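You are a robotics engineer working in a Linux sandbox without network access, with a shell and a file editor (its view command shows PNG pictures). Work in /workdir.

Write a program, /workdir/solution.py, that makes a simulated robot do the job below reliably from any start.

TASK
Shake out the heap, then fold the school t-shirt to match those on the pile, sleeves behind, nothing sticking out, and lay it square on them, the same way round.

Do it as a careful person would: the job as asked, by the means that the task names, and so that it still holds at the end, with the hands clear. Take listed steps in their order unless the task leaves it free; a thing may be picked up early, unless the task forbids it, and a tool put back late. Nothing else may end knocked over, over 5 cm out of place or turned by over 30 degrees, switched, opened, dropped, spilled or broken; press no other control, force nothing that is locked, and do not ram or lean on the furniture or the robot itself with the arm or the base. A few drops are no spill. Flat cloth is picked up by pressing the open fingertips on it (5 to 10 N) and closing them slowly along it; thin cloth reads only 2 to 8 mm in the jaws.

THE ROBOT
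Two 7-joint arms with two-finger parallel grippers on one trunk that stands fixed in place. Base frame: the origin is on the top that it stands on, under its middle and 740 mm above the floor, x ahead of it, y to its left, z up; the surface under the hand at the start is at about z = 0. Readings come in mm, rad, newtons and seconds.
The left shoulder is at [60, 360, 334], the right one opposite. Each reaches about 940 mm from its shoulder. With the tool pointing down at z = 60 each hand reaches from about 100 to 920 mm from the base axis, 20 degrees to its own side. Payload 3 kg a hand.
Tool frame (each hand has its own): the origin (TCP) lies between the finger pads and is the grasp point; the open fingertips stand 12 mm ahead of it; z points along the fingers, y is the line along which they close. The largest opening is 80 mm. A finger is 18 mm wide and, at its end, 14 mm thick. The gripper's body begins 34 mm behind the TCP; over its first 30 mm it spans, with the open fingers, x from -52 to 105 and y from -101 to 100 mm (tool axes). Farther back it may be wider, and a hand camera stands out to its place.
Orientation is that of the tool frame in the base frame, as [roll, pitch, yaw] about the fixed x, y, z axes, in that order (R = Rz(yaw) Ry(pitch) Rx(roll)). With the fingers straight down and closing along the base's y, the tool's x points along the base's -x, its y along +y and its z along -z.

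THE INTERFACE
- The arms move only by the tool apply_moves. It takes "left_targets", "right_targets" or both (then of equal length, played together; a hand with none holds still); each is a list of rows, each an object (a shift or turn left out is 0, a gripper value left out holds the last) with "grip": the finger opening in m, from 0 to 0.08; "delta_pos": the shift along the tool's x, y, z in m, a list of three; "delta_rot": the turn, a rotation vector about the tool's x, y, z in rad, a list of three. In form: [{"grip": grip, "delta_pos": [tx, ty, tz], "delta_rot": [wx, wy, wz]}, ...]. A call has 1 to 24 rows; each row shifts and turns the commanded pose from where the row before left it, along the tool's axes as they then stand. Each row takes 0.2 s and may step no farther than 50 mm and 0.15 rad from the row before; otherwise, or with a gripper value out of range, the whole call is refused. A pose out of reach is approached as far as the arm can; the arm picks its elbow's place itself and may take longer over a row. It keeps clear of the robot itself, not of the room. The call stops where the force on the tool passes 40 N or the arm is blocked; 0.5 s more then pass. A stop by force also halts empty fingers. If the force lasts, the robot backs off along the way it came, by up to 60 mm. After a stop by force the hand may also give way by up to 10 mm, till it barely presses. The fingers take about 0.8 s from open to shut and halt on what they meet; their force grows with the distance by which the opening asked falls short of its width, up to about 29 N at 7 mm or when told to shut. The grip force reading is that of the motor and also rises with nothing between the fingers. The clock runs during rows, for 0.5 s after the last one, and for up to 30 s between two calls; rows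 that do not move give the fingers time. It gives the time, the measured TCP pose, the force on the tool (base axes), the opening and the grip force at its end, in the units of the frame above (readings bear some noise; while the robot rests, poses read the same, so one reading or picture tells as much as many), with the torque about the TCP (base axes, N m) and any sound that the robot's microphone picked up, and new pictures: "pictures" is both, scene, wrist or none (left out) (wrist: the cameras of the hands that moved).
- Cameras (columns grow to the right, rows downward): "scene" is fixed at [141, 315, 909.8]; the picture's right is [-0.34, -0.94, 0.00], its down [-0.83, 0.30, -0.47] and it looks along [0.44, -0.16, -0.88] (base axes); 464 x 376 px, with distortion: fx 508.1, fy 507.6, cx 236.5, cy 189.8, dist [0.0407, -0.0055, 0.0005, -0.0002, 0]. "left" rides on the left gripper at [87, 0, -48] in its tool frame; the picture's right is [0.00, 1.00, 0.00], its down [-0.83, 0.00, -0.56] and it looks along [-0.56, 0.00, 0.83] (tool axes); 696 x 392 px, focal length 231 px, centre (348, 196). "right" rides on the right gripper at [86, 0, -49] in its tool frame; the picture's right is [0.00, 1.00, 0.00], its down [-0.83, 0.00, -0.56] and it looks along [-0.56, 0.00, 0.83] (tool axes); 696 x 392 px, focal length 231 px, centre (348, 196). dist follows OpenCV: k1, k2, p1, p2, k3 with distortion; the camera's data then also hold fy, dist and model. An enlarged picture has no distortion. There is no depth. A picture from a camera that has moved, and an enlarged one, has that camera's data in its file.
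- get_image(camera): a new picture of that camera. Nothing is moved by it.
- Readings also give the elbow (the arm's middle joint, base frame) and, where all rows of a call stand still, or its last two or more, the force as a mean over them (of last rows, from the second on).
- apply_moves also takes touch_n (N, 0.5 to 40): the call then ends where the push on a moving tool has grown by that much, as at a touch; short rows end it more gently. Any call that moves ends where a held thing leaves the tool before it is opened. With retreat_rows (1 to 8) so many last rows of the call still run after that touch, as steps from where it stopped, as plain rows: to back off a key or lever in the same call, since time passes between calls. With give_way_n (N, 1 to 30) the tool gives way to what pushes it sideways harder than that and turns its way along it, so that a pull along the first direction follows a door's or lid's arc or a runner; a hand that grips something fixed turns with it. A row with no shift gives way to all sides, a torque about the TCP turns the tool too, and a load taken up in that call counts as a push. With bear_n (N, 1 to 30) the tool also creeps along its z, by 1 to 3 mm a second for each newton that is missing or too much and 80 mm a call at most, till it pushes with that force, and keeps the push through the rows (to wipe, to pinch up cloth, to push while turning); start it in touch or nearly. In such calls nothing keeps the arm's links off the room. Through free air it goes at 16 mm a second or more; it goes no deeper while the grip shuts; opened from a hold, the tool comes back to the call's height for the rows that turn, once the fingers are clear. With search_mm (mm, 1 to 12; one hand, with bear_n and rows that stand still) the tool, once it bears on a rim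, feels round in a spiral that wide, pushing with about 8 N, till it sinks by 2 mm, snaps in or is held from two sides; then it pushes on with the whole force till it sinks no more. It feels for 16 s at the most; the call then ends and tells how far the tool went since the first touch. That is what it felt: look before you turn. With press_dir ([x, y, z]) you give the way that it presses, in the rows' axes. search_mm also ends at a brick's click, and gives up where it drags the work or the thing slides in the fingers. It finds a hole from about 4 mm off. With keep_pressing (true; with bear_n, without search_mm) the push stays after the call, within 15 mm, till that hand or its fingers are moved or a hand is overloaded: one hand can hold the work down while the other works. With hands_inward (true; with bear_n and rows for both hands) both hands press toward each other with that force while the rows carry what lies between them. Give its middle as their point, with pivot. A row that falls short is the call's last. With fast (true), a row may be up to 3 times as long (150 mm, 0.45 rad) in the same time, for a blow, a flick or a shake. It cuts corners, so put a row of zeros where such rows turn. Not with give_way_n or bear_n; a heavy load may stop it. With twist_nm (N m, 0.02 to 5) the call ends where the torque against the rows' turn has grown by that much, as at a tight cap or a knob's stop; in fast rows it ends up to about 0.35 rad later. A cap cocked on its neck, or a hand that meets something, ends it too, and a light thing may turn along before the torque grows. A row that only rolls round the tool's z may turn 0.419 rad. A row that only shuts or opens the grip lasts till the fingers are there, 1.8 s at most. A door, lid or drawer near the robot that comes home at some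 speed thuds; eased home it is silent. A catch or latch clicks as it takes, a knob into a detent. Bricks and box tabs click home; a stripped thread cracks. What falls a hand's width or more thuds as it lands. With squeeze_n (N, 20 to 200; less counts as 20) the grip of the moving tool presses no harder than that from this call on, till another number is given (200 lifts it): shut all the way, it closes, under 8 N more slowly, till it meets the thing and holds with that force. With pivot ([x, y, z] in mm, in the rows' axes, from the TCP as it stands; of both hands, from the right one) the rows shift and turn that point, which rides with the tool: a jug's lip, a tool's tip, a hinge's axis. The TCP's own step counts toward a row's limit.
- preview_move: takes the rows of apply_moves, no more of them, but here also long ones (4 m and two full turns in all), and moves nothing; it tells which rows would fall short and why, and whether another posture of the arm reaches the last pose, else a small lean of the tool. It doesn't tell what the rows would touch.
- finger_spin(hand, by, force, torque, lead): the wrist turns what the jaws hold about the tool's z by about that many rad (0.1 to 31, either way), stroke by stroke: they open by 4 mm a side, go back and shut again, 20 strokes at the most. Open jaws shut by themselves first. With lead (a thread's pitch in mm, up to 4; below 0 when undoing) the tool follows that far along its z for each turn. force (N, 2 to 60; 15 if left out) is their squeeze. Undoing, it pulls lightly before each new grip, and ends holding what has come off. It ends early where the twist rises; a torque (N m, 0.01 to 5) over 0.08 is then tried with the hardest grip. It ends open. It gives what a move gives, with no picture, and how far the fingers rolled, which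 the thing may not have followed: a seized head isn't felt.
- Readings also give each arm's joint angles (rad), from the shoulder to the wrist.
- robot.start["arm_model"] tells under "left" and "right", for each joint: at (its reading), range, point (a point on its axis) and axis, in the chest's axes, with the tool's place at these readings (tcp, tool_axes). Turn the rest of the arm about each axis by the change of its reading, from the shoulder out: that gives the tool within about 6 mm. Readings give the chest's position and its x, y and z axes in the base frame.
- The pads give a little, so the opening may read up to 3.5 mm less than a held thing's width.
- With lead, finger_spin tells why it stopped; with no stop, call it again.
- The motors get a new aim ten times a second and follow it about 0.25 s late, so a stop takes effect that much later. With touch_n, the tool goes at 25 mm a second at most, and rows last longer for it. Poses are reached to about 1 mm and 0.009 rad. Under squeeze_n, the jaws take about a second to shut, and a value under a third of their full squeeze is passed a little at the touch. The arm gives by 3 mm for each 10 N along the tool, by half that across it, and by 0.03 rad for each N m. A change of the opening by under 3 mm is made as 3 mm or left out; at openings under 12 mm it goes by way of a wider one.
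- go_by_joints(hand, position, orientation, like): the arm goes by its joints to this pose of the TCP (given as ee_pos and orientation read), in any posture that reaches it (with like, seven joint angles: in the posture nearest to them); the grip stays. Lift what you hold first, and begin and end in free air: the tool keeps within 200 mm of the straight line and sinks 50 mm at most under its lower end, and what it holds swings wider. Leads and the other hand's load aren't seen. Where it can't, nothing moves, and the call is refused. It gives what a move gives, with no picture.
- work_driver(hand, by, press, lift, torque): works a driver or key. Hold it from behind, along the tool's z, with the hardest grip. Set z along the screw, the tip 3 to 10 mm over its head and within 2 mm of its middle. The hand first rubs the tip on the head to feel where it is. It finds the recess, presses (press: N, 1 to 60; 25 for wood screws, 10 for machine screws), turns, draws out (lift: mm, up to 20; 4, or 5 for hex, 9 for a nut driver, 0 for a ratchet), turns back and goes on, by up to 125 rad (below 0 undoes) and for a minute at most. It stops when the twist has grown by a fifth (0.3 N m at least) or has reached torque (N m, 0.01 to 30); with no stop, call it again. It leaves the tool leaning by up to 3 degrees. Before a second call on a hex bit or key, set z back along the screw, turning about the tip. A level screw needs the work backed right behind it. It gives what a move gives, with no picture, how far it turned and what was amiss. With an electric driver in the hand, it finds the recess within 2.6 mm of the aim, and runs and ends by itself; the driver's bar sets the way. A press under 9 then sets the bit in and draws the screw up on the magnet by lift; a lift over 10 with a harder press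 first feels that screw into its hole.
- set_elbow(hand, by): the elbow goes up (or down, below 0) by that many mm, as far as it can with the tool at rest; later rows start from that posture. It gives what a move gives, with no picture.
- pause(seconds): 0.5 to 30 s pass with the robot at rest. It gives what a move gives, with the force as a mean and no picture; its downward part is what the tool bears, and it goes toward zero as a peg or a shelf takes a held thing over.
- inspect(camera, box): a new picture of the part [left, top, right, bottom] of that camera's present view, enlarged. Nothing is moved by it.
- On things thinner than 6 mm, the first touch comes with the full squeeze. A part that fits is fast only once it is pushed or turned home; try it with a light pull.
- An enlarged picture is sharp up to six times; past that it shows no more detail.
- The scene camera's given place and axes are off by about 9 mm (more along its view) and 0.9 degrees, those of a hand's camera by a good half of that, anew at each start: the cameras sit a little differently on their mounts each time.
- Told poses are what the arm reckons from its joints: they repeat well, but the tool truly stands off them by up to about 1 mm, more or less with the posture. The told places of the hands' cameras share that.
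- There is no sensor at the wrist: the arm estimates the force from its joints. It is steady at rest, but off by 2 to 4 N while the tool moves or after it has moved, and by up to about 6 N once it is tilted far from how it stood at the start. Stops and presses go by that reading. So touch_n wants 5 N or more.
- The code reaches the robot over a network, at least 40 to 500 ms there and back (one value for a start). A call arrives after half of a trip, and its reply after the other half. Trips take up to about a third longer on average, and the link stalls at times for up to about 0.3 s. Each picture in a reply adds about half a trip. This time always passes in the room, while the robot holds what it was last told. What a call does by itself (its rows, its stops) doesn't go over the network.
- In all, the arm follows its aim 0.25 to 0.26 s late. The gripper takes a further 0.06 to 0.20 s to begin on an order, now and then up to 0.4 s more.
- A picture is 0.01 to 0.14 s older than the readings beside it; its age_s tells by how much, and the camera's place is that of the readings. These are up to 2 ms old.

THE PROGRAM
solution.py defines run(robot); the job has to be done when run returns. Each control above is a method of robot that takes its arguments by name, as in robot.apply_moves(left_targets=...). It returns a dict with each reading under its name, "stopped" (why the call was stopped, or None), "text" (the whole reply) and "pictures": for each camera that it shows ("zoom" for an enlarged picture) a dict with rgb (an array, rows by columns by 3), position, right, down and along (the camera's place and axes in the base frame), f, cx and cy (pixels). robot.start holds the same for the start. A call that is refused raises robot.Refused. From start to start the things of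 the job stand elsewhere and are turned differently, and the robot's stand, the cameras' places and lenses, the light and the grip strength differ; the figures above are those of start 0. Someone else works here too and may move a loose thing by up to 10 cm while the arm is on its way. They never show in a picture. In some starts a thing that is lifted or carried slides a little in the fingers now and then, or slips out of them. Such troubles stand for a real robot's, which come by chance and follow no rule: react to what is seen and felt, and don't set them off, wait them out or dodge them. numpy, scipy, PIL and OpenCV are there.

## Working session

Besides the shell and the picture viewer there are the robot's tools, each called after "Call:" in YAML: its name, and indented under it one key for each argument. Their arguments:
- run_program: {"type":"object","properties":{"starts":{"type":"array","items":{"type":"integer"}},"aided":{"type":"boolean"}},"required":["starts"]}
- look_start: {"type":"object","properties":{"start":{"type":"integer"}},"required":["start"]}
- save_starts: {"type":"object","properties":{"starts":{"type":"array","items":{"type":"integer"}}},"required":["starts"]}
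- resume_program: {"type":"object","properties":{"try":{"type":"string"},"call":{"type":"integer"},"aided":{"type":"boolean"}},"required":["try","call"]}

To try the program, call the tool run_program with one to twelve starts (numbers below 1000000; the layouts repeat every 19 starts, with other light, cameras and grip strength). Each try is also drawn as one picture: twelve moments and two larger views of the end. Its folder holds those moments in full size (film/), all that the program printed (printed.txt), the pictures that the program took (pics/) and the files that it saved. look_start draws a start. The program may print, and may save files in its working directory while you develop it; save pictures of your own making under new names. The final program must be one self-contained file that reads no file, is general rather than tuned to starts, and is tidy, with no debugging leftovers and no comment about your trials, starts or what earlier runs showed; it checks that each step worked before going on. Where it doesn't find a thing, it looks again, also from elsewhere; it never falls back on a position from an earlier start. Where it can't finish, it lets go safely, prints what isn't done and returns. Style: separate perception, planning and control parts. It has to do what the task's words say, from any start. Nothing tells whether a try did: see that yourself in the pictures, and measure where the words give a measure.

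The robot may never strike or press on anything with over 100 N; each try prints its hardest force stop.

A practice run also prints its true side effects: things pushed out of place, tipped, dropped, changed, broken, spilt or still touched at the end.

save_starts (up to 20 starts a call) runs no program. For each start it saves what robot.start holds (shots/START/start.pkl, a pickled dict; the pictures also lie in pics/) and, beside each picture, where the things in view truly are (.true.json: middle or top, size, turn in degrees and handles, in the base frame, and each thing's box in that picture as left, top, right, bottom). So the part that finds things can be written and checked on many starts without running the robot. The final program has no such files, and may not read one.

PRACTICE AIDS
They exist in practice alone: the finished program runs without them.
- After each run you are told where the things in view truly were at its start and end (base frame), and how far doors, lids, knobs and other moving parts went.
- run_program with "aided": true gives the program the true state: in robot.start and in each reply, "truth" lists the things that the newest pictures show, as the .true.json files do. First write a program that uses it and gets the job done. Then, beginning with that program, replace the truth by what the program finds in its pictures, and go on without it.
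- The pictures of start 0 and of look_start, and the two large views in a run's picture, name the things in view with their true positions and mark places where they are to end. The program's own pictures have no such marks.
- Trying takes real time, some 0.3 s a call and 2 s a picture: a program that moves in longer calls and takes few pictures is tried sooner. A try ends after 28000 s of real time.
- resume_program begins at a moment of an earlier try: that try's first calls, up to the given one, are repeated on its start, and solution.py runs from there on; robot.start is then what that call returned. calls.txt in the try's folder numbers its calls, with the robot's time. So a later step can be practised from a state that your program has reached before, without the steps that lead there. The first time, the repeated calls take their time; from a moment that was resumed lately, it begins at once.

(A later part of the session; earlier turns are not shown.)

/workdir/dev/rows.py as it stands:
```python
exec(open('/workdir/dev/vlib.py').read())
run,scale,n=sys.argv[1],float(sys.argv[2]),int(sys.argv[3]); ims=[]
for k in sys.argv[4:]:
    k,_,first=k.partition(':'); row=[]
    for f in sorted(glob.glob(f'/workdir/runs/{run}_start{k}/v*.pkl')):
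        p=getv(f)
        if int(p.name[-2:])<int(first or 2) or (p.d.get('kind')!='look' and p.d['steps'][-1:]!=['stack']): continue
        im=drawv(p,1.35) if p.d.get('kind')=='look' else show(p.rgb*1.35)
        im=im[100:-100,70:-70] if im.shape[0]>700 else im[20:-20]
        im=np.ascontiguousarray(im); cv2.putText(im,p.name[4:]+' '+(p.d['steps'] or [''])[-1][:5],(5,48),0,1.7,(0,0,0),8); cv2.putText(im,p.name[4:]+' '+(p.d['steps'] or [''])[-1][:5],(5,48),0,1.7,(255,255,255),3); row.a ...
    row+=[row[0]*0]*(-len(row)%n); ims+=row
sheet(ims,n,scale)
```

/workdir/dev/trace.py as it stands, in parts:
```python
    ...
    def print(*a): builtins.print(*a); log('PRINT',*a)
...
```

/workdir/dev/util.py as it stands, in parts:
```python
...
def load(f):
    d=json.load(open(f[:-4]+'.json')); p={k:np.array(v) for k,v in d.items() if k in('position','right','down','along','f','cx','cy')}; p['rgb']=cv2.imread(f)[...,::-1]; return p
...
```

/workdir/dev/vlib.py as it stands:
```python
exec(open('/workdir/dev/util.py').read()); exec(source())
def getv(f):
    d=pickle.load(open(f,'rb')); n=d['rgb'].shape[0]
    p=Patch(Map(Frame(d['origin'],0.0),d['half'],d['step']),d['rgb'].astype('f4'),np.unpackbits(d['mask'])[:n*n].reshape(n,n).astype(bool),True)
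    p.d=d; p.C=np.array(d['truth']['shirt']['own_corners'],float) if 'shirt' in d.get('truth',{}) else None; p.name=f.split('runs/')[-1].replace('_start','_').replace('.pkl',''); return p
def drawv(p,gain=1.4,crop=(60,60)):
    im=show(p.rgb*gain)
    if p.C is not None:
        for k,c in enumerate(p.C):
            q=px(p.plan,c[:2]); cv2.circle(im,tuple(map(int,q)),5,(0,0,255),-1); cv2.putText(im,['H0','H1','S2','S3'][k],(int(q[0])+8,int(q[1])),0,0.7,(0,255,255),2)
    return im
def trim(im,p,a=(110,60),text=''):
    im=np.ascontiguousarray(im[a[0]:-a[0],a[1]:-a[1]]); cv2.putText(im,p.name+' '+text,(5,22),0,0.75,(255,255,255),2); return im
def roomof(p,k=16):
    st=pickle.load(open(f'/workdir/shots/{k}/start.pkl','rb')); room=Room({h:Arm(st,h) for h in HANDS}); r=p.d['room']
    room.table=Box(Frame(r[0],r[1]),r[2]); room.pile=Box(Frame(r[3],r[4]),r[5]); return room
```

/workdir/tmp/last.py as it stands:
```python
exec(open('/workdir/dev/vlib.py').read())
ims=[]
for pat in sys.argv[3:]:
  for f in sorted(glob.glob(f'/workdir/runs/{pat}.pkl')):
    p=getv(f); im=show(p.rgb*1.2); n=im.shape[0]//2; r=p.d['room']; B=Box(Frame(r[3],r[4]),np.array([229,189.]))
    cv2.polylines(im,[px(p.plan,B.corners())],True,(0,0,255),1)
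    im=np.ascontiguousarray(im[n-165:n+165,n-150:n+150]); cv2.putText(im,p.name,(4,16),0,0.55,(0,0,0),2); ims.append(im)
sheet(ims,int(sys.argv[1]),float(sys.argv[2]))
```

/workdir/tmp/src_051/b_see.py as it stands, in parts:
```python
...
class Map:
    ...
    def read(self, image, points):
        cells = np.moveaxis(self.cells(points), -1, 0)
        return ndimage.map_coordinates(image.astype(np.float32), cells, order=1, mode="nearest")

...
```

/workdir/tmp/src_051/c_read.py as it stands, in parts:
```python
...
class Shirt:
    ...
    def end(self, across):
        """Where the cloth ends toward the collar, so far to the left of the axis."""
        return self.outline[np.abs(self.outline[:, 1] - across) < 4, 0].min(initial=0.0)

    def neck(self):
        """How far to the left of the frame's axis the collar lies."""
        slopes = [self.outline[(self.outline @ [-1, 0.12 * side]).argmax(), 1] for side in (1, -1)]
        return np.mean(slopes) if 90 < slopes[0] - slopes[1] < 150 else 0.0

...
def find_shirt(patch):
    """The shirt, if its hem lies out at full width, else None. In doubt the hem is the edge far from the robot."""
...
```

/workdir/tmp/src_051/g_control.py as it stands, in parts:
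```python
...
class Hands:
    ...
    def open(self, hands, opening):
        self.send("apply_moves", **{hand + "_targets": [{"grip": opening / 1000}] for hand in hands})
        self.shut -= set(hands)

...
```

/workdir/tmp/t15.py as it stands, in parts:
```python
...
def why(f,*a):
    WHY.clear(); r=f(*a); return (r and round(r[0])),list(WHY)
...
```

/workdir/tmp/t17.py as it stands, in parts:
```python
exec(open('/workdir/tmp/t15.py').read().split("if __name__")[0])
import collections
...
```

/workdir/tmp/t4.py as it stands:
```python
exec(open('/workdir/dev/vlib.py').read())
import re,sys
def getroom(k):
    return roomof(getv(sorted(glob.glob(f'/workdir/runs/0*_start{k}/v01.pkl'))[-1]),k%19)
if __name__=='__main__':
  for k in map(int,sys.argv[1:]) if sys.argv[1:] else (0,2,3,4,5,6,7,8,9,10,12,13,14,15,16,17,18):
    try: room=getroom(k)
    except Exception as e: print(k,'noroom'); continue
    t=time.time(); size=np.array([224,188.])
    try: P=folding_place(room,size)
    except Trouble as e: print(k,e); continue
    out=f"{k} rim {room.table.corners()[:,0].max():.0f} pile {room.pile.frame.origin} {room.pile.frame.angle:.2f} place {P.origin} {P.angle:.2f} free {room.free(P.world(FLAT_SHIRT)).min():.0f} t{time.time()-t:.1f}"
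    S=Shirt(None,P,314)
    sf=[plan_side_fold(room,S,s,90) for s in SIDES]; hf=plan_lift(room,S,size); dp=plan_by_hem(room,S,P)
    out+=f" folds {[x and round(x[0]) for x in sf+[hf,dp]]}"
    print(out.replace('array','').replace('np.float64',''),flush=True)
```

View /workdir/tmp/m.png

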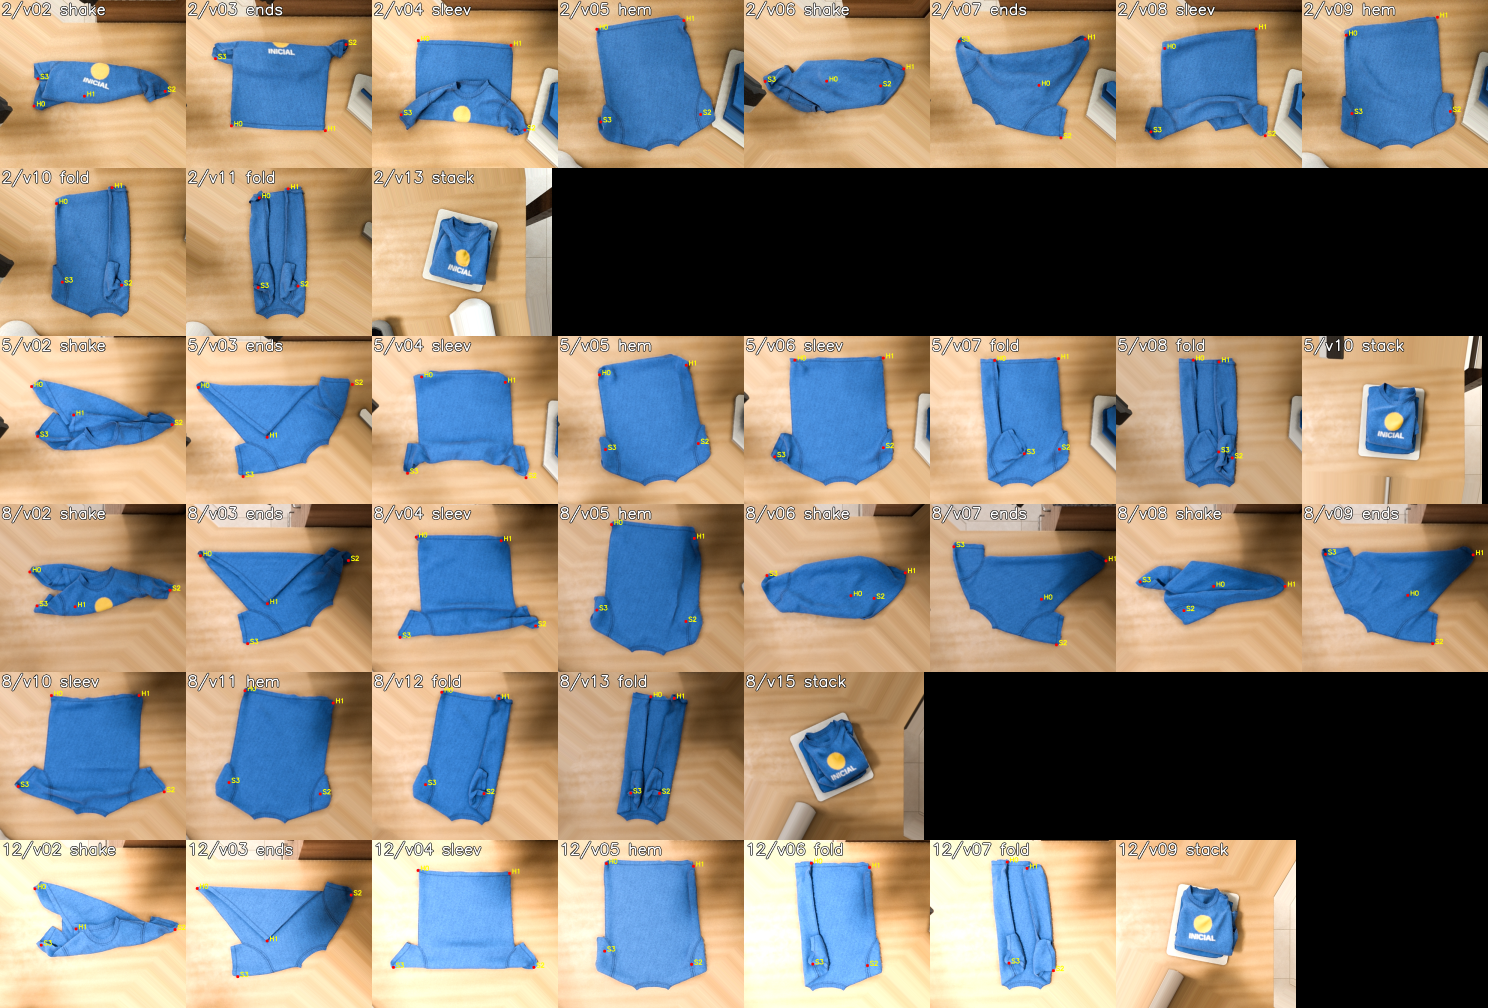

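```bash
cd /workdir; python3 tmp/last.py 4 1.2 051_start2/v13 051_start5/v10 051_start8/v15 051_start12/v09; cp tmp/m.png tmp/m1.png; python3 dev/rows.py 048 0.3 8 0:8 12:6 16:5 5:5 6:5 18:5 ; ls runs/051_start5; cat shots/0/pics/000_right.true.json | head -c 2500; python3 - <<'E'
import pickle
d=pickle.load(open('/workdir/runs/051_start5/v10.pkl','rb'))
for k,v in d['truth'].items(): print(k,v)
E
```

```text
calls.txt
film
film.png
log.txt
pics
printed.txt
solution.py
v00.pkl
v01.pkl
v02.pkl
v03.pkl
v04.pkl
v05.pkl
v06.pkl
v07.pkl
v08.pkl
v09.pkl
v10.pkl
{"time_s": 0.0, "things": [{"name": "blue school t-shirt", "centre": [548.0, 330.0, 32.0], "corners": [[544.0, 203.0, 8.0], [621.0, 250.0, 2.0], [522.0, 450.0, 3.0], [476.0, 417.0, 4.0]], "top_z": 111.0, "own_corners": [[473.0, 358.0, 1.0], [543.0, 336.0, 1.0], [553.0, 220.0, 1.0], [528.0, 423.0, 1.0]], "lies_open": 0.21, "neck": [615.0, 276.0, 5.0], "box": [482, 22, 686, 166]}, {"name": "dial", "centre": [800.0, -140.0, 208.0], "moves": "turns", "axis": [0.0, 0.0, -1.0], "pivot": [800.0, -140.0, 199.0], "now": 0.0, "shut_open": [0.0, 355.0], "box": [220, 307, 266, 346]}, {"name": "kitchen timer", "centre": [800.0, -140.0, 177.0], "size": [62.0, 62.0, 34.0], "yaw": 0.0, "tilt": 0, "foot_top_z": [160.0, 195.0], "box": [243, 284, 272, 320]}, {"name": "empty can", "centre": [970.0, -100.0, 219.0], "size": [66.0, 66.0, 118.0], "yaw": 0.0, "tilt": 0, "foot_top_z": [160.0, 278.0], "box": [264, 341, 309, 392]}]}shirt {'name': 'blue school t-shirt', 'centre': [351.0, -380.0, 71.0], 'corners': [[450.0, -454.0, 81.0], [459.0, -313.0, 48.0], [275.0, -302.0, 71.0], [254.0, -448.0, 70.0]], 'top_z': 103.0, 'own_corners': [[468.0, -359.0, 46.0], [428.0, -413.0, 52.0], [317.0, -467.0, 54.0], [355.0, -400.0, 83.0]], 'lies_open': 0.22,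 'neck': [450.0, -402.0, 64.0]}
dial {'name': 'dial', 'centre': [800.0, -90.0, 208.0], 'moves': 'turns', 'axis': [0.0, 0.0, -1.0], 'pivot': [800.0, -90.0, 199.0], 'now': 0.0, 'shut_open': [0.0, 355.0]}
kitchen timer {'name': 'kitchen timer', 'centre': [800.0, -90.0, 177.0], 'size': [62.0, 62.0, 34.0], 'yaw': 0.0, 'tilt': 0, 'foot_top_z': [160.0, 195.0]}
empty can {'name': 'empty can', 'centre': [970.0, -50.0, 219.0], 'size': [66.0, 66.0, 118.0], 'yaw': 0.0, 'tilt': 0, 'foot_top_z': [160.0, 278.0]}
folded school t-shirt top {'name': 'folded school t-shirt', 'centre': [342.0, -382.0, 39.0], 'size': [189.0, 229.0, 21.0], 'yaw': -94.0, 'tilt': 0, 'foot_top_z': [29.0, 50.0]}
folded school t-shirt low {'name': 'folded school t-shirt', 'centre': [340.0, -383.0, 18.0], 'size': [189.0, 229.0, 21.0], 'yaw': -96.0, 'tilt': 0, 'foot_top_z': [6.0, 30.0]}
laundry board {'name': 'laundry board', 'centre': [340.0, -379.0, 4.0], 'size': [230.0, 270.0, 8.0], 'yaw': -95.0, 'tilt': 0, 'foot_top_z': [0.0, 8.0]}
kitchen scale {'name': 'kitchen scale', 'centre': [830.0, -350.0, 169.0], 'size': [170.0, 220.0, 18.0], 'yaw': 0.0, 'tilt': 0, 'foot_top_z': [160.0, 178.0]}
gadget drawer {'name': 'gadget drawer', 'centre': [960.0, -195.0, -4.0], 'handles': [[960.0, 29.0, 60.0]], 'moves': 'slides', 'axis': [0.0, 1.0, 0.0], 'now': 0.0, 'shut_open': [0.0, 390.0]}
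```

View /workdir/tmp/m1.png

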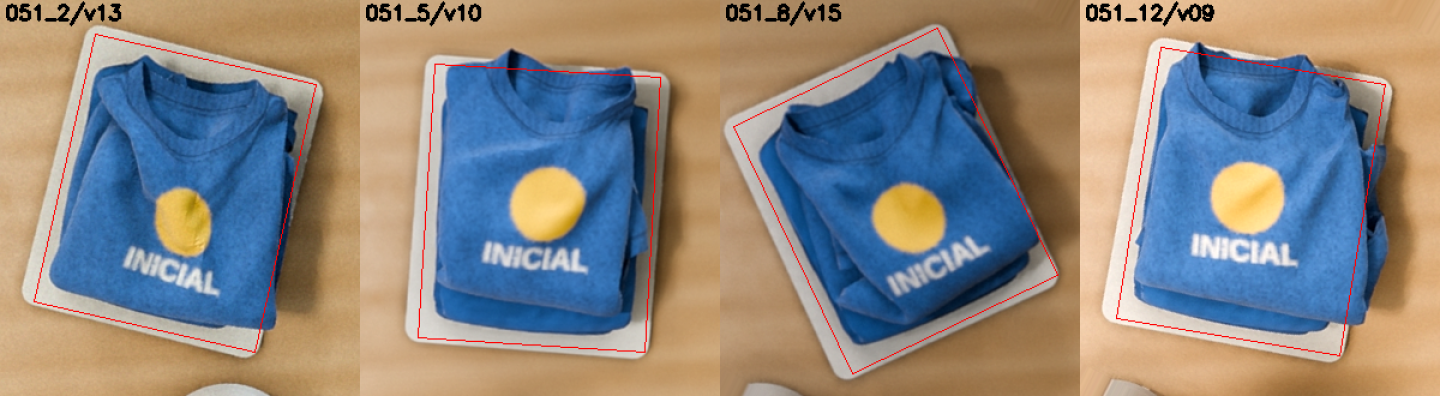

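View /workdir/tmp/m.png

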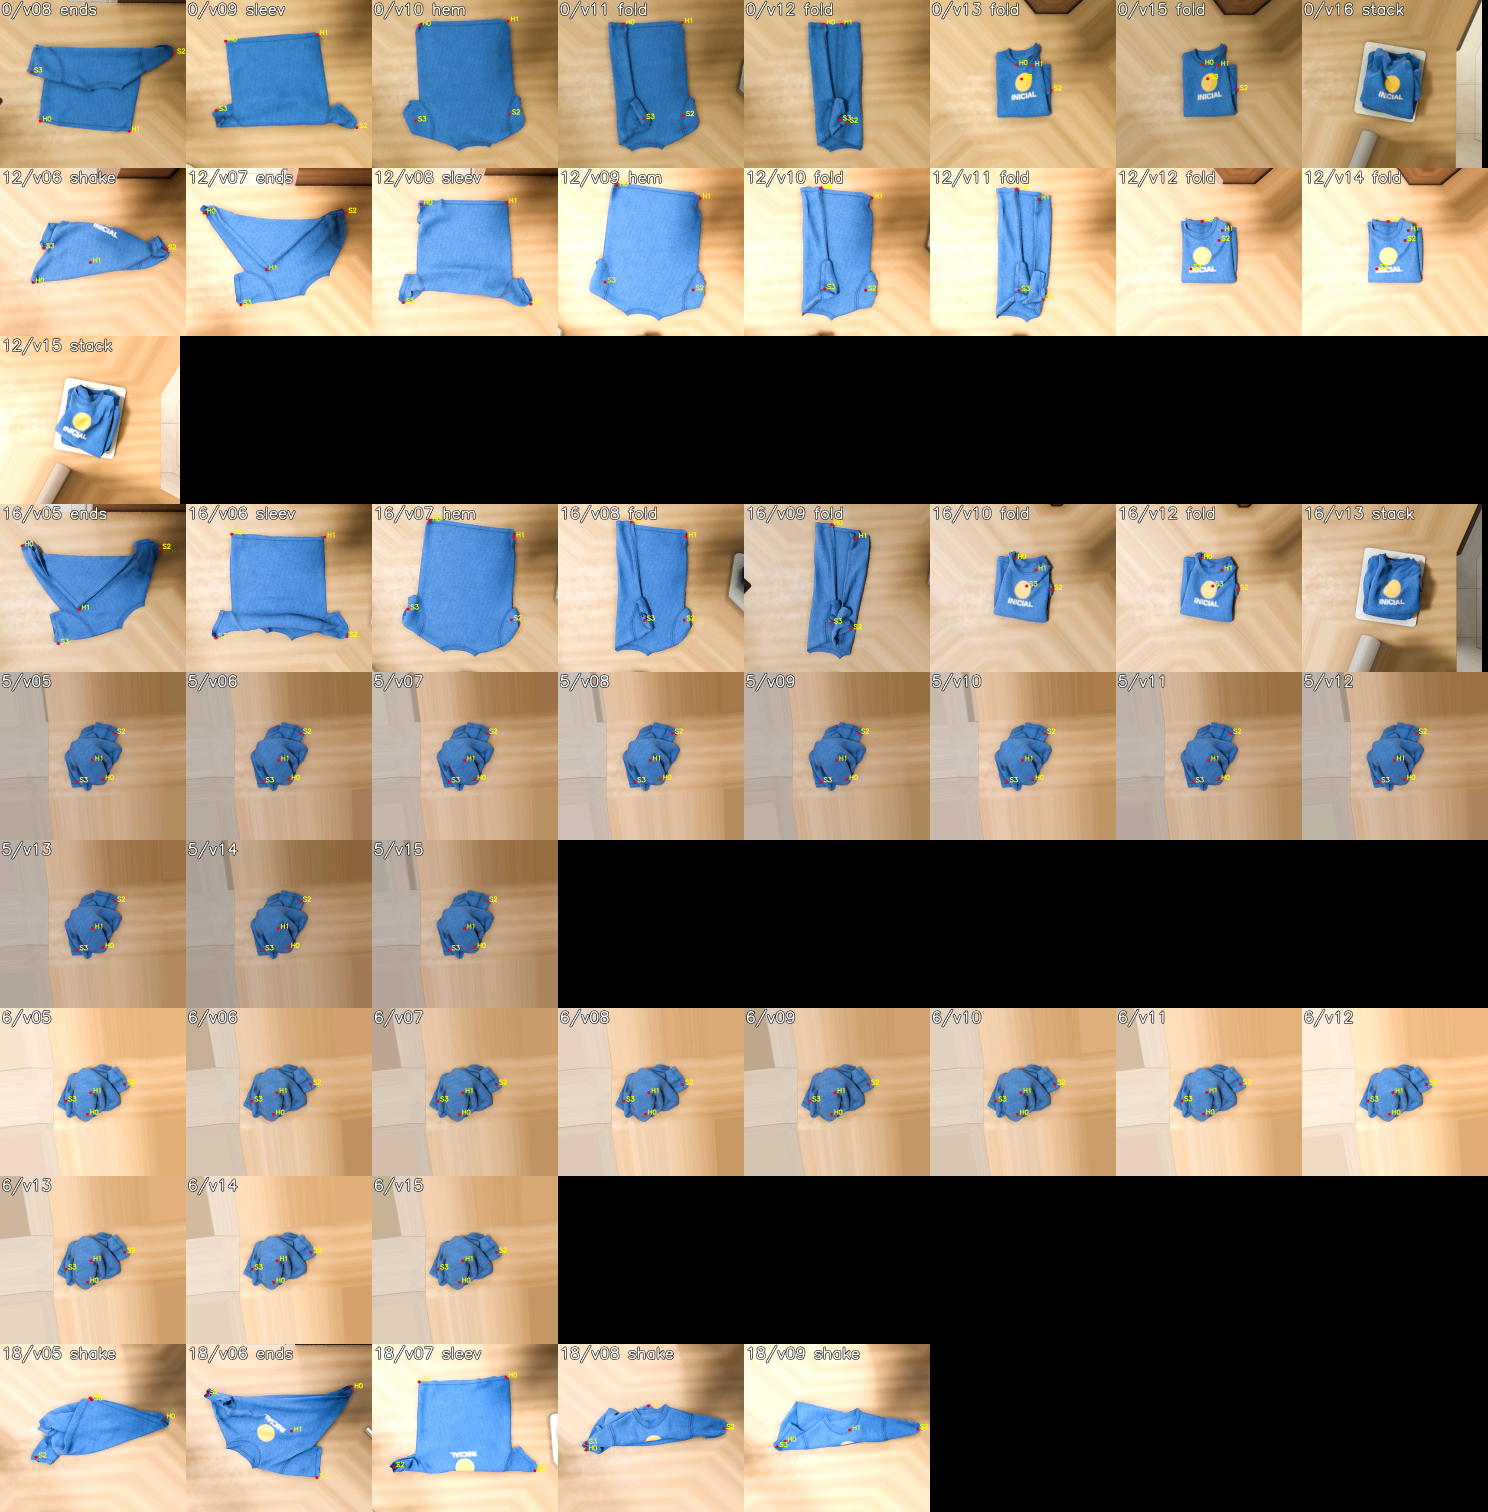

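```bash
cd /workdir; cat tmp/t17.py; python3 - <<'E'
s=open('/workdir/tmp/t15.py').read()
i=s.rindex("if __name__")
open('/workdir/tmp/why.py','w').write(s[:i])
E
sed -i "1s#.*#exec(open('/workdir/tmp/why.py').read())#" tmp/t17.py; timeout 500 python3 tmp/t17.py 2>&1 | cut -c1-260 | head -70
```

```text
exec(open('/workdir/tmp/t15.py').read().split("if __name__")[0])
import collections
def summary(w):
    c=collections.Counter()
    for x in w: c[str({k:(v if k=='gap' else v[1:]) if (v if k=='gap' else v[0])<=0 else '+' for k,v in x.items()})]+=1
    return c.most_common(5)
for name,mode in (('051_start17/v02','ends'),('051_start17/v05','ends'),('051_start8/v07','tri'),('051_start16/v08','sl')):
    p=getv(f'/workdir/runs/{name}.pkl'); room=roomof(p,int(name.split('start')[1].split('/')[0])%19)
    sh=find_shirt(p)
    pts=farthest_pair(p) if mode=='ends' else find_sleeves(p) if mode=='tri' else sh.hem.world([sh.sleeve(s) for s in SIDES])
    grips=[edge_grip(q,inward(p,q)) for q in pts]
    r,w=why(plan_spread,room,[grips,grips[::-1]] if mode!='sl' else [grips],0.0 if mode=='ends' else np.pi,385 if mode=='ends' else 315)
    print(name,pts.round().tolist(),room.table.corners().round().tolist(),r,len(w)); 
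    for x in summary(w): print('   ',x)
    print(w[:2])
051_start17/v02 [[411.0, -273.0], [345.0, 223.0]] [[660.0, 365.0], [-135.0, 365.0], [-135.0, -750.0], [660.0, -750.0]] None 14
    ("{'l': ('things', np.float64(8.0)), 'r': '+'}", 4)
    ("{'l': ('things', np.float64(7.7)), 'r': '+'}", 4)
    ("{'l': ('rim', np.float64(9.7)), 'r': '+'}", 2)
    ("{'l': ('things', np.float64(7.3)), 'r': '+'}", 2)
    ("{'l': ('rim', np.float64(10.0)), 'r': '+'}", 2)
[{'l': (-5, 'things', np.float64(8.0)), 'r': (29, 'rim', np.float64(10.0))}, {'l': (-5, 'rim', np.float64(9.7)), 'r': (29, 'rim', np.float64(10.0))}]
051_start17/v05 [[380.0, -289.0], [489.0, 208.0]] [[660.0, 365.0], [-135.0, 365.0], [-135.0, -750.0], [660.0, -750.0]] None 14
    ("{'l': ('things', np.float64(8.0)), 'r': '+'}", 6)
    ("{'l': ('rim', np.float64(10.0)), 'r': '+'}", 4)
    ("{'l': ('things', np.float64(7.7)), 'r': '+'}", 2)
    ("{'l': ('things', np.float64(7.3)), 'r': '+'}", 1)
    ("{'l': ('rim', np.float64(9.7)), 'r': '+'}", 1)
[{'l': (-3, 'things', np.float64(7.7)), 'r': (29, 'rim', np.float64(10.0))}, {'l': (-6, 'rim', np.float64(10.0)), 'r': (29, 'rim', np.float64(10.0))}]
051_start8/v07 [[621.0, 238.0], [286.0, -111.0]] [[665.0, 445.0], [-145.0, 445.0], [-145.0, -765.0], [665.0, -765.0]] None 14
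    ("{'r': '+', 'l': ('rim', np.float64(1.0))}", 14)
[{'r': (30, 'reach', np.float64(10.0)), 'l': (-10, 'rim', np.float64(1.0))}, {'r': (32, 'reach', np.float64(10.0)), 'l': (-10, 'rim', np.float64(1.0))}]
051_start16/v08 [[241.0, 222.0], [260.0, -248.0]] [[710.0, 407.0], [-85.0, 407.0], [-85.0, -705.0], [710.0, -705.0]] None 0
[]
```

```bash
cd /workdir; sed -i "s/else \[grips\],0.0/else [grips[::-1]],0.0/; s/for name,mode in .*/for name,mode in (('051_start16\/v08','sl'),('051_start8\/v05','sl'),('051_start2\/v05','sl')):/" tmp/t17.py; timeout 500 python3 tmp/t17.py 2>&1 | cut -c1-260 | head -40; python3 dev/rows.py 051 0.3 8 0 3 4 6 10 14 16; cat runs/051_start14/log.txt | cut -c1-200 | tail -30
```

```text
051_start16/v08 [[241.0, 222.0], [260.0, -248.0]] [[710.0, 407.0], [-85.0, 407.0], [-85.0, -705.0], [710.0, -705.0]] -31 1
    ("{'r': '+', 'l': '+', 'gap': '+'}", 1)
[{'r': (11, 'pileBody', np.float64(1.0)), 'l': (18, 'reach', np.float64(1.3)), 'gap': 118}]
051_start8/v05 [[245.0, 178.0], [192.0, -174.0]] [[665.0, 445.0], [-145.0, 445.0], [-145.0, -765.0], [665.0, -765.0]] None 14
    ("{'r': ('tip/jump', np.float64(3.3)), 'l': '+'}", 9)
    ("{'r': ('tip/jump', np.float64(2.0)), 'l': '+'}", 5)
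[{'r': (-50, 'tip/jump', np.float64(3.3)), 'l': (29, 'reach', np.float64(1.0))}, {'r': (-50, 'tip/jump', np.float64(3.3)), 'l': (29, 'reach', np.float64(1.0))}]
051_start2/v05 [[192.0, 210.0], [237.0, -171.0]] [[663.0, 594.0], [-142.0, 602.0], [-152.0, -559.0], [653.0, -566.0]] None 14
    ("{'r': ('pileTips', np.float64(1.0)), 'l': ('tip/jump', np.float64(1.0))}", 8)
    ("{'r': ('pileTips', np.float64(1.0)), 'l': ('tip/jump', np.float64(10.0))}", 6)
[{'r': (-22, 'pileTips', np.float64(1.0)), 'l': (-50, 'tip/jump', np.float64(1.0))}, {'r': (-22, 'pileTips', np.float64(1.0)), 'l': (-50, 'tip/jump', np.float64(1.0))}]
   STEP ends [558.8   0. ] 0.0 {'left': array([320.8, 163.2,  15. ,   0.6,   0. ,   0. ]), 'right': array([ 415.8, -254.2,   15. ,    3.6,    0. ,    0. ])}
#129 apply  t=301/1185 l:[312 180  91] F[-1  0  0] w39.8 q r:[ 424 -272   90] F[-1 -1 -1] w39.6 q 
#130 apply  t=302/1190 l:[311 180  20] F[0 0 0] w39.8 q r:[ 424 -273   22] F[-1  1  0] w39.6 q 
#131 apply ['bear_n'] t=304/1213 l:[321 163  15] F[0 1 4] w3.0 q r:[ 416 -255   17] F[ 2 -4  6] w2.9 q 
#132 apply  t=307/1246 l:[290 212 444] F[-2 -1  0] w3.0 q r:[ 288 -213  442] F[ 1 -1 -1] w2.7 q 
#133 apply ['touch_n'] t=310/1263 l:[291 248 444] F[-2 -2  1] w3.1 q r:[ 288 -248  442] F[0 2 0] w2.9 q stopped in row 3 (right hand): the force on the tool changed by as much as was asked; the comman
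#134 apply  t=311/1271 l:[154 235 420] F[ 0 -2  1] w3.0 q r:[ 154 -235  420] F[1 0 0] w2.7 q 
#135 apply  t=315/1291 l:[555 234  21] F[-1 -1  1] w3.0 q r:[ 556 -234   22] F[ 0 -1  0] w2.7 q 
#136 apply  t=316/1299 l:[555 235  21] F[0 0 0] w36.0 q r:[ 556 -234   22] F[ 1 -1  1] w35.7 q 
#137 apply  t=317/1307 l:[556 235  96] F[-1  0 -1] w36.0 q r:[ 556 -234   97] F[ 0  0 -2] w35.7 q 
#138 apply  t=323/1313 l:[383 581 416] F[ 0  1 -1] w80.0 q r:[427   7 434] F[ 1 -2  0] w79.6 q 
#139 apply  t=324/1315 l:[350 603 421] F[0 0 1] w80.0 q r:[405  30 440] F[ 0 -1  0] w79.6 q 
LOOK v11 look(6,) call 141 t=324 after ['ends'] area 79550
   shirt [[347.0, 124.0, 3.0], [558.0, 239.0, 5.0], [354.0, -12.0, 5.0], [411.0, -215.0, 7.0]] neck [511.0, -208.0, 8.0] open 0.55 top 30.0 c [479.0, -24.0, 7.0] [('top', [318.0, -439.0], None), ('low
   plan_spread 0.2s (array([262.2,   0. ]), np.float64(3.14))
   STEP sleeves [262.2   0. ] 3.14 {'right': array([ 552.4, -214.1,   15. ,    0.4,    0. ,    0. ]), 'left': array([361.3, 105. ,  15. ,   1.1,   0. ,   0. ])}
#142 apply  t=329/1323 l:[343 116  88] F[ 0 -1  0] w40.0 q r:[ 558 -231   89] F[ 0 -1  0] w39.8 q 
#143 apply  t=330/1326 l:[344 115  22] F[0 0 1] w40.0 q r:[ 560 -232   21] F[-1 -1  1] w39.8 q 
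#144 apply ['bear_n'] t=333/1344 l:[362 105  15] F[-2  1  6] w3.1 q r:[ 553 -215   17] F[ 3 -2  5] w2.9 q 
#145 apply  t=336/1361 l:[483 186 374] F[-1  1  0] w3.1 q r:[ 482 -183  372] F[0 0 0] w2.7 q 
#146 apply ['touch_n'] t=338/1374 l:[482 221 373] F[-1 -3  0] w3.3 q r:[ 482 -218  372] F[ 0  2 -1] w3.0 q stopped in row 3 (right hand): the force on the tool changed by as much as was asked; the com
#147 apply  t=340/1382 l:[598 205 351] F[-1  0  0] w3.1 q r:[ 597 -206  350] F[ 0  0 -1] w2.7 q 
#148 apply  t=342/1397 l:[261 205  24] F[-1 -2  1] w3.1 q r:[ 262 -205   24] F[1 1 1] w2.7 q 
#149 apply  t=344/1403 l:[262 204  24] F[-1 -1  1] w36.1 q r:[ 263 -205   24] F[0 0 0] w35.7 q 
#150 apply  t=345/1408 l:[261 204  99] F[-1  0  0] w36.1 q r:[ 263 -205   98] F[-1 -2 -2] w35.7 q 
#151 apply  t=346/1409 l:[261 204  99] F[-1  0  0] w50.1 q r:[ 263 -205   98] F[-1 -2 -1] w49.6 q 
#152 apply  t=348/1411 l:[262 204 173] F[0 0 1] w50.1 q r:[ 263 -205  174] F[ 0 -2 -2] w49.6 q 
#153 apply  t=351/1414 l:[350 604 422] F[-1 -1  0] w50.1 q r:[ 352 -604  419] F[1 0 0] w49.6 q 
PRINT Not done: the shirt is not folded and on the pile
END
```

View /workdir/tmp/m.png

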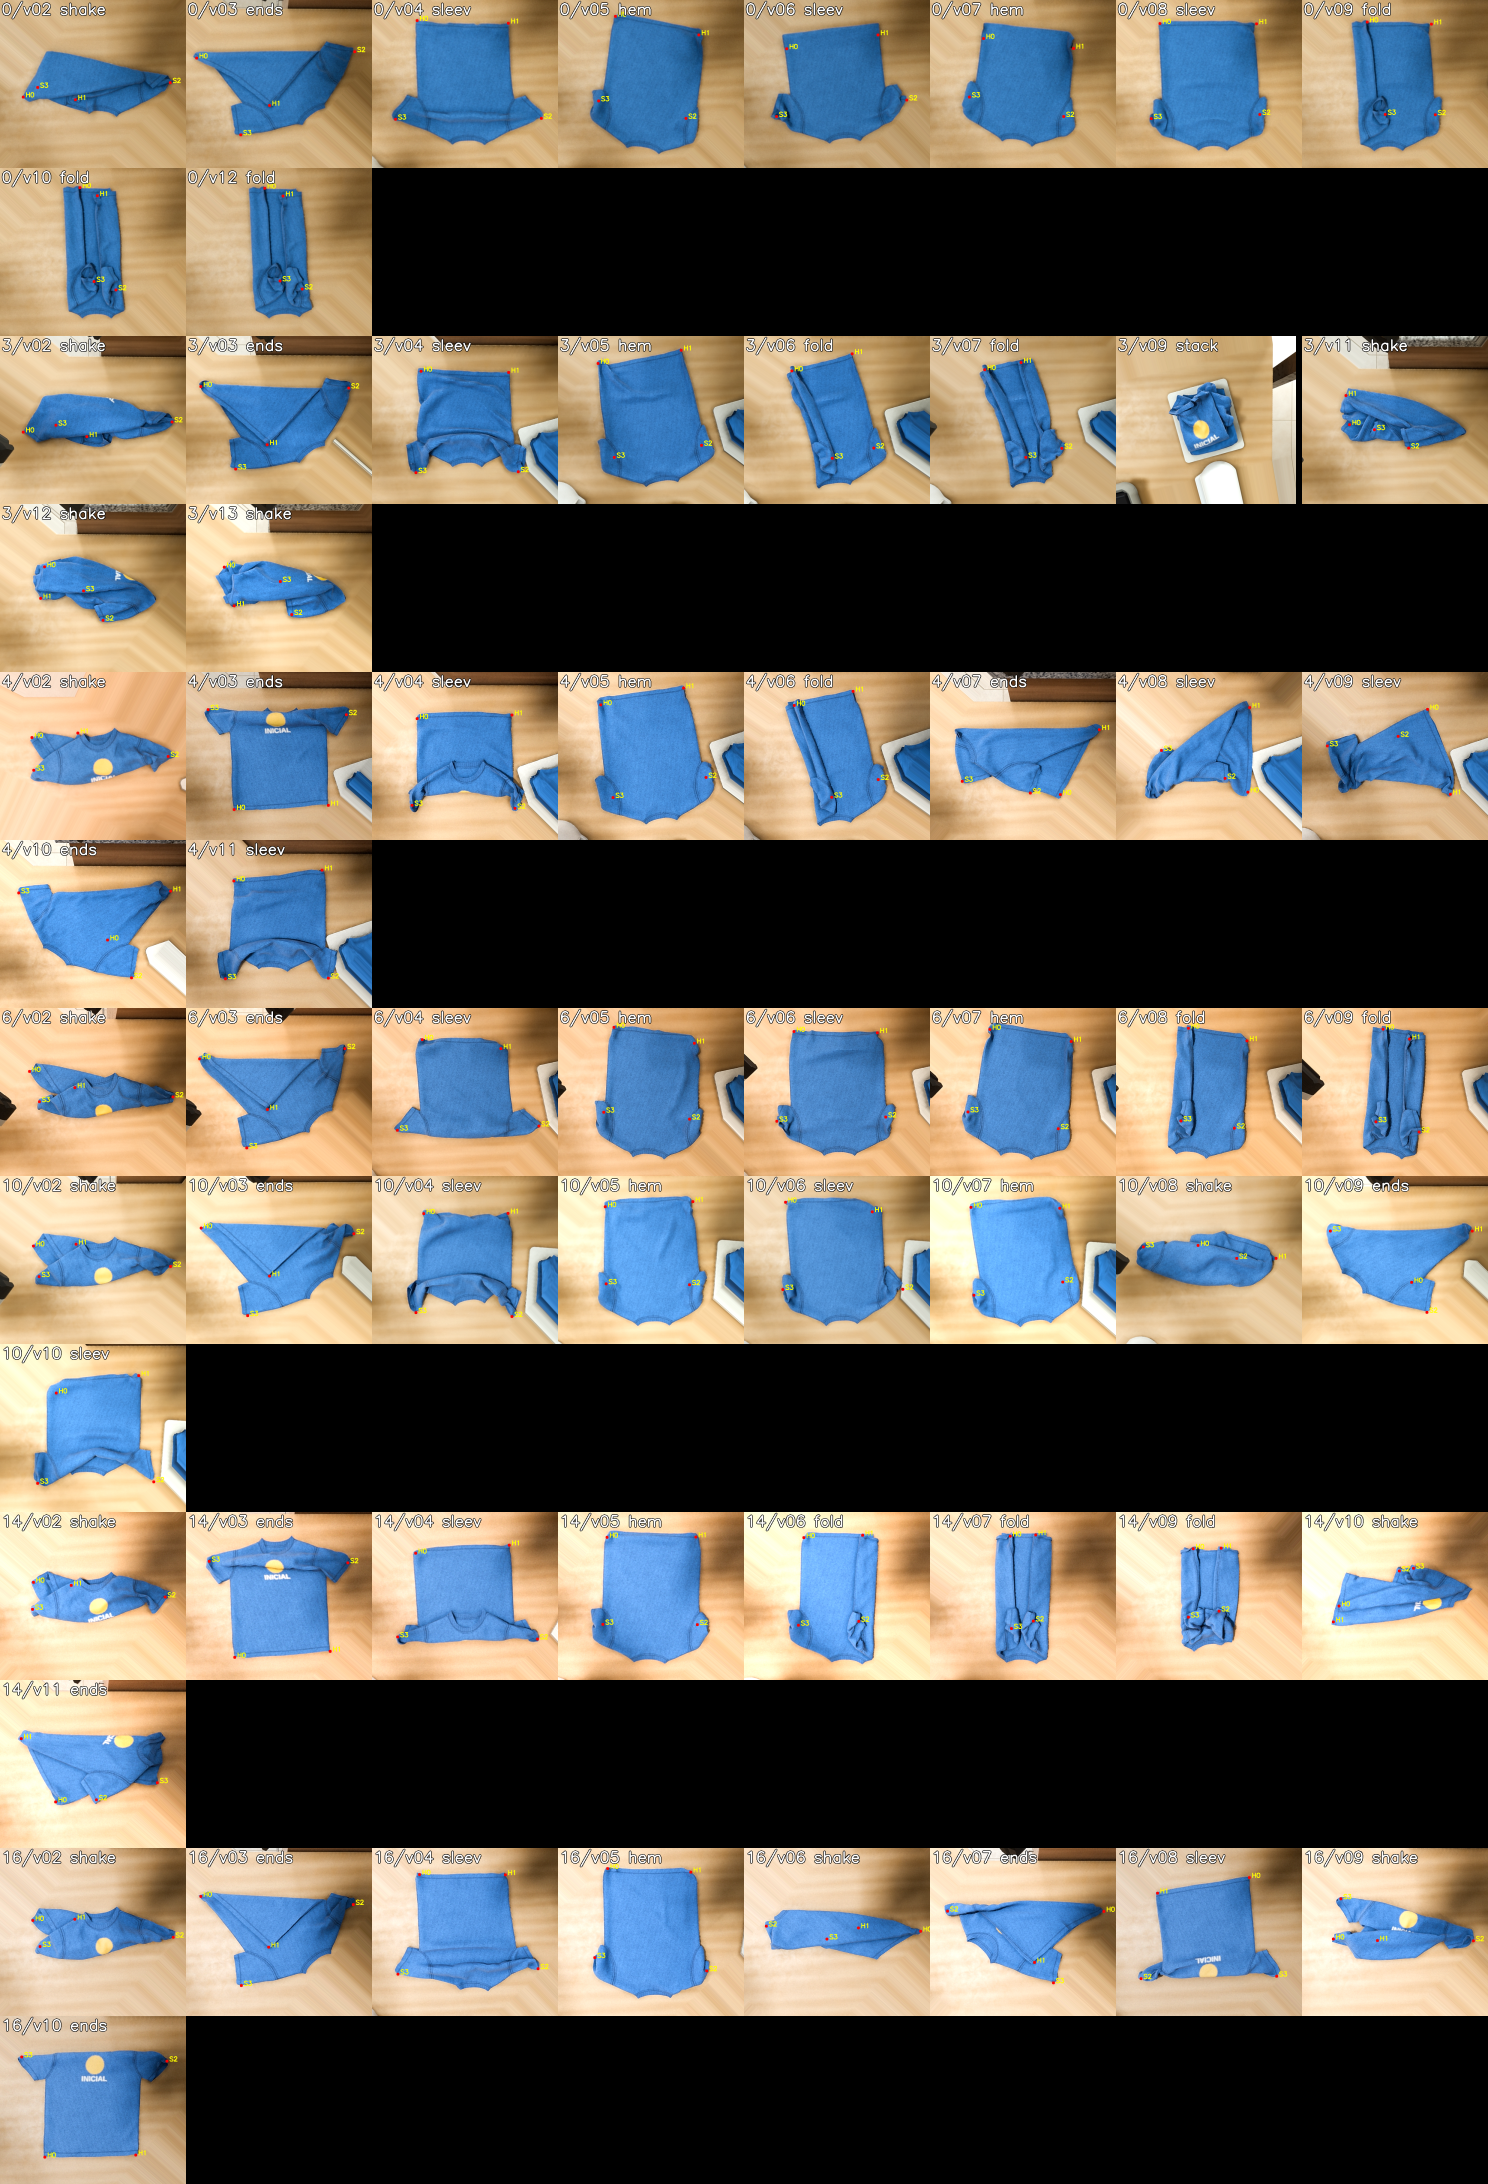

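```bash
cd /workdir; cat dev/util.py | head -40; cat > tmp/t18.py <<'E'
exec(open('/workdir/dev/vlib.py').read())
for n in '051_start5/v06 051_start14/v05 051_start12/v05 051_start0/v08 051_start10/v06 051_start2/v09'.split():
    p=getv(f'/workdir/runs/{n}.pkl'); s=find_shirt(p); k=s.neck()
    print(n,round(s.length),round(k),[round((s.end(k+y)+s.end(k-y))/2+s.length) for y in (0,20,35,45,55,62,70,80,100,120,140,160,180)])
E
python3 tmp/t18.py
```

```text
import cv2,json,glob,numpy as np,sys,os,pickle,time
np.set_printoptions(precision=1, suppress=True, linewidth=170)
def load(f):
    d=json.load(open(f[:-4]+'.json')); p={k:np.array(v) for k,v in d.items() if k in('position','right','down','along','f','cx','cy')}; p['rgb']=cv2.imread(f)[...,::-1]; return p
def source(): return ''.join(open(f).read() for f in sorted(glob.glob('/workdir/src/*.py')))
def show(rgb): return np.ascontiguousarray(np.clip(rgb,0,255).astype('u1')[::-1,::-1,::-1])
def px(plan,pts):
    c=plan.cells(pts); n=2*plan.half/plan.step
    return np.round(n-c[...,::-1]).astype(np.int32)
def sheet(ims,cols,scale=1,f='/workdir/tmp/m.png'):
    ims=[cv2.resize(i,None,fx=scale,fy=scale,interpolation=cv2.INTER_AREA) for i in ims]
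    h=max(i.shape[0] for i in ims); w=max(i.shape[1] for i in ims); out=[]
    for i in ims:
        c=np.zeros((h,w,3),np.uint8); c[:i.shape[0],:i.shape[1]]=i; out.append(c)
    while len(out)%cols: out.append(out[0]*0)
    cv2.imwrite(f,np.vstack([np.hstack(out[i:i+cols]) for i in range(0,len(out),cols)]))
051_start5/v06 424 1 [12, 11, 6, 2, 1, 8, 13, 17, 27, 38, 48, 60, 85]
051_start14/v05 431 -2 [11, 10, 6, 2, 1, 6, 11, 16, 26, 35, 43, 52, 71]
051_start12/v05 429 -2 [9, 8, 6, 1, 0, 7, 12, 17, 24, 33, 42, 50, 60]
051_start0/v08 430 -7 [15, 12, 6, 1, 4, 10, 14, 17, 26, 36, 44, 49, 89]
051_start10/v06 422 -16 [15, 14, 10, 4, 3, 8, 14, 19, 30, 40, 50, 61, 80]
051_start2/v09 421 15 [16, 15, 10, 4, 3, 8, 14, 18, 26, 35, 45, 54, 236]
```

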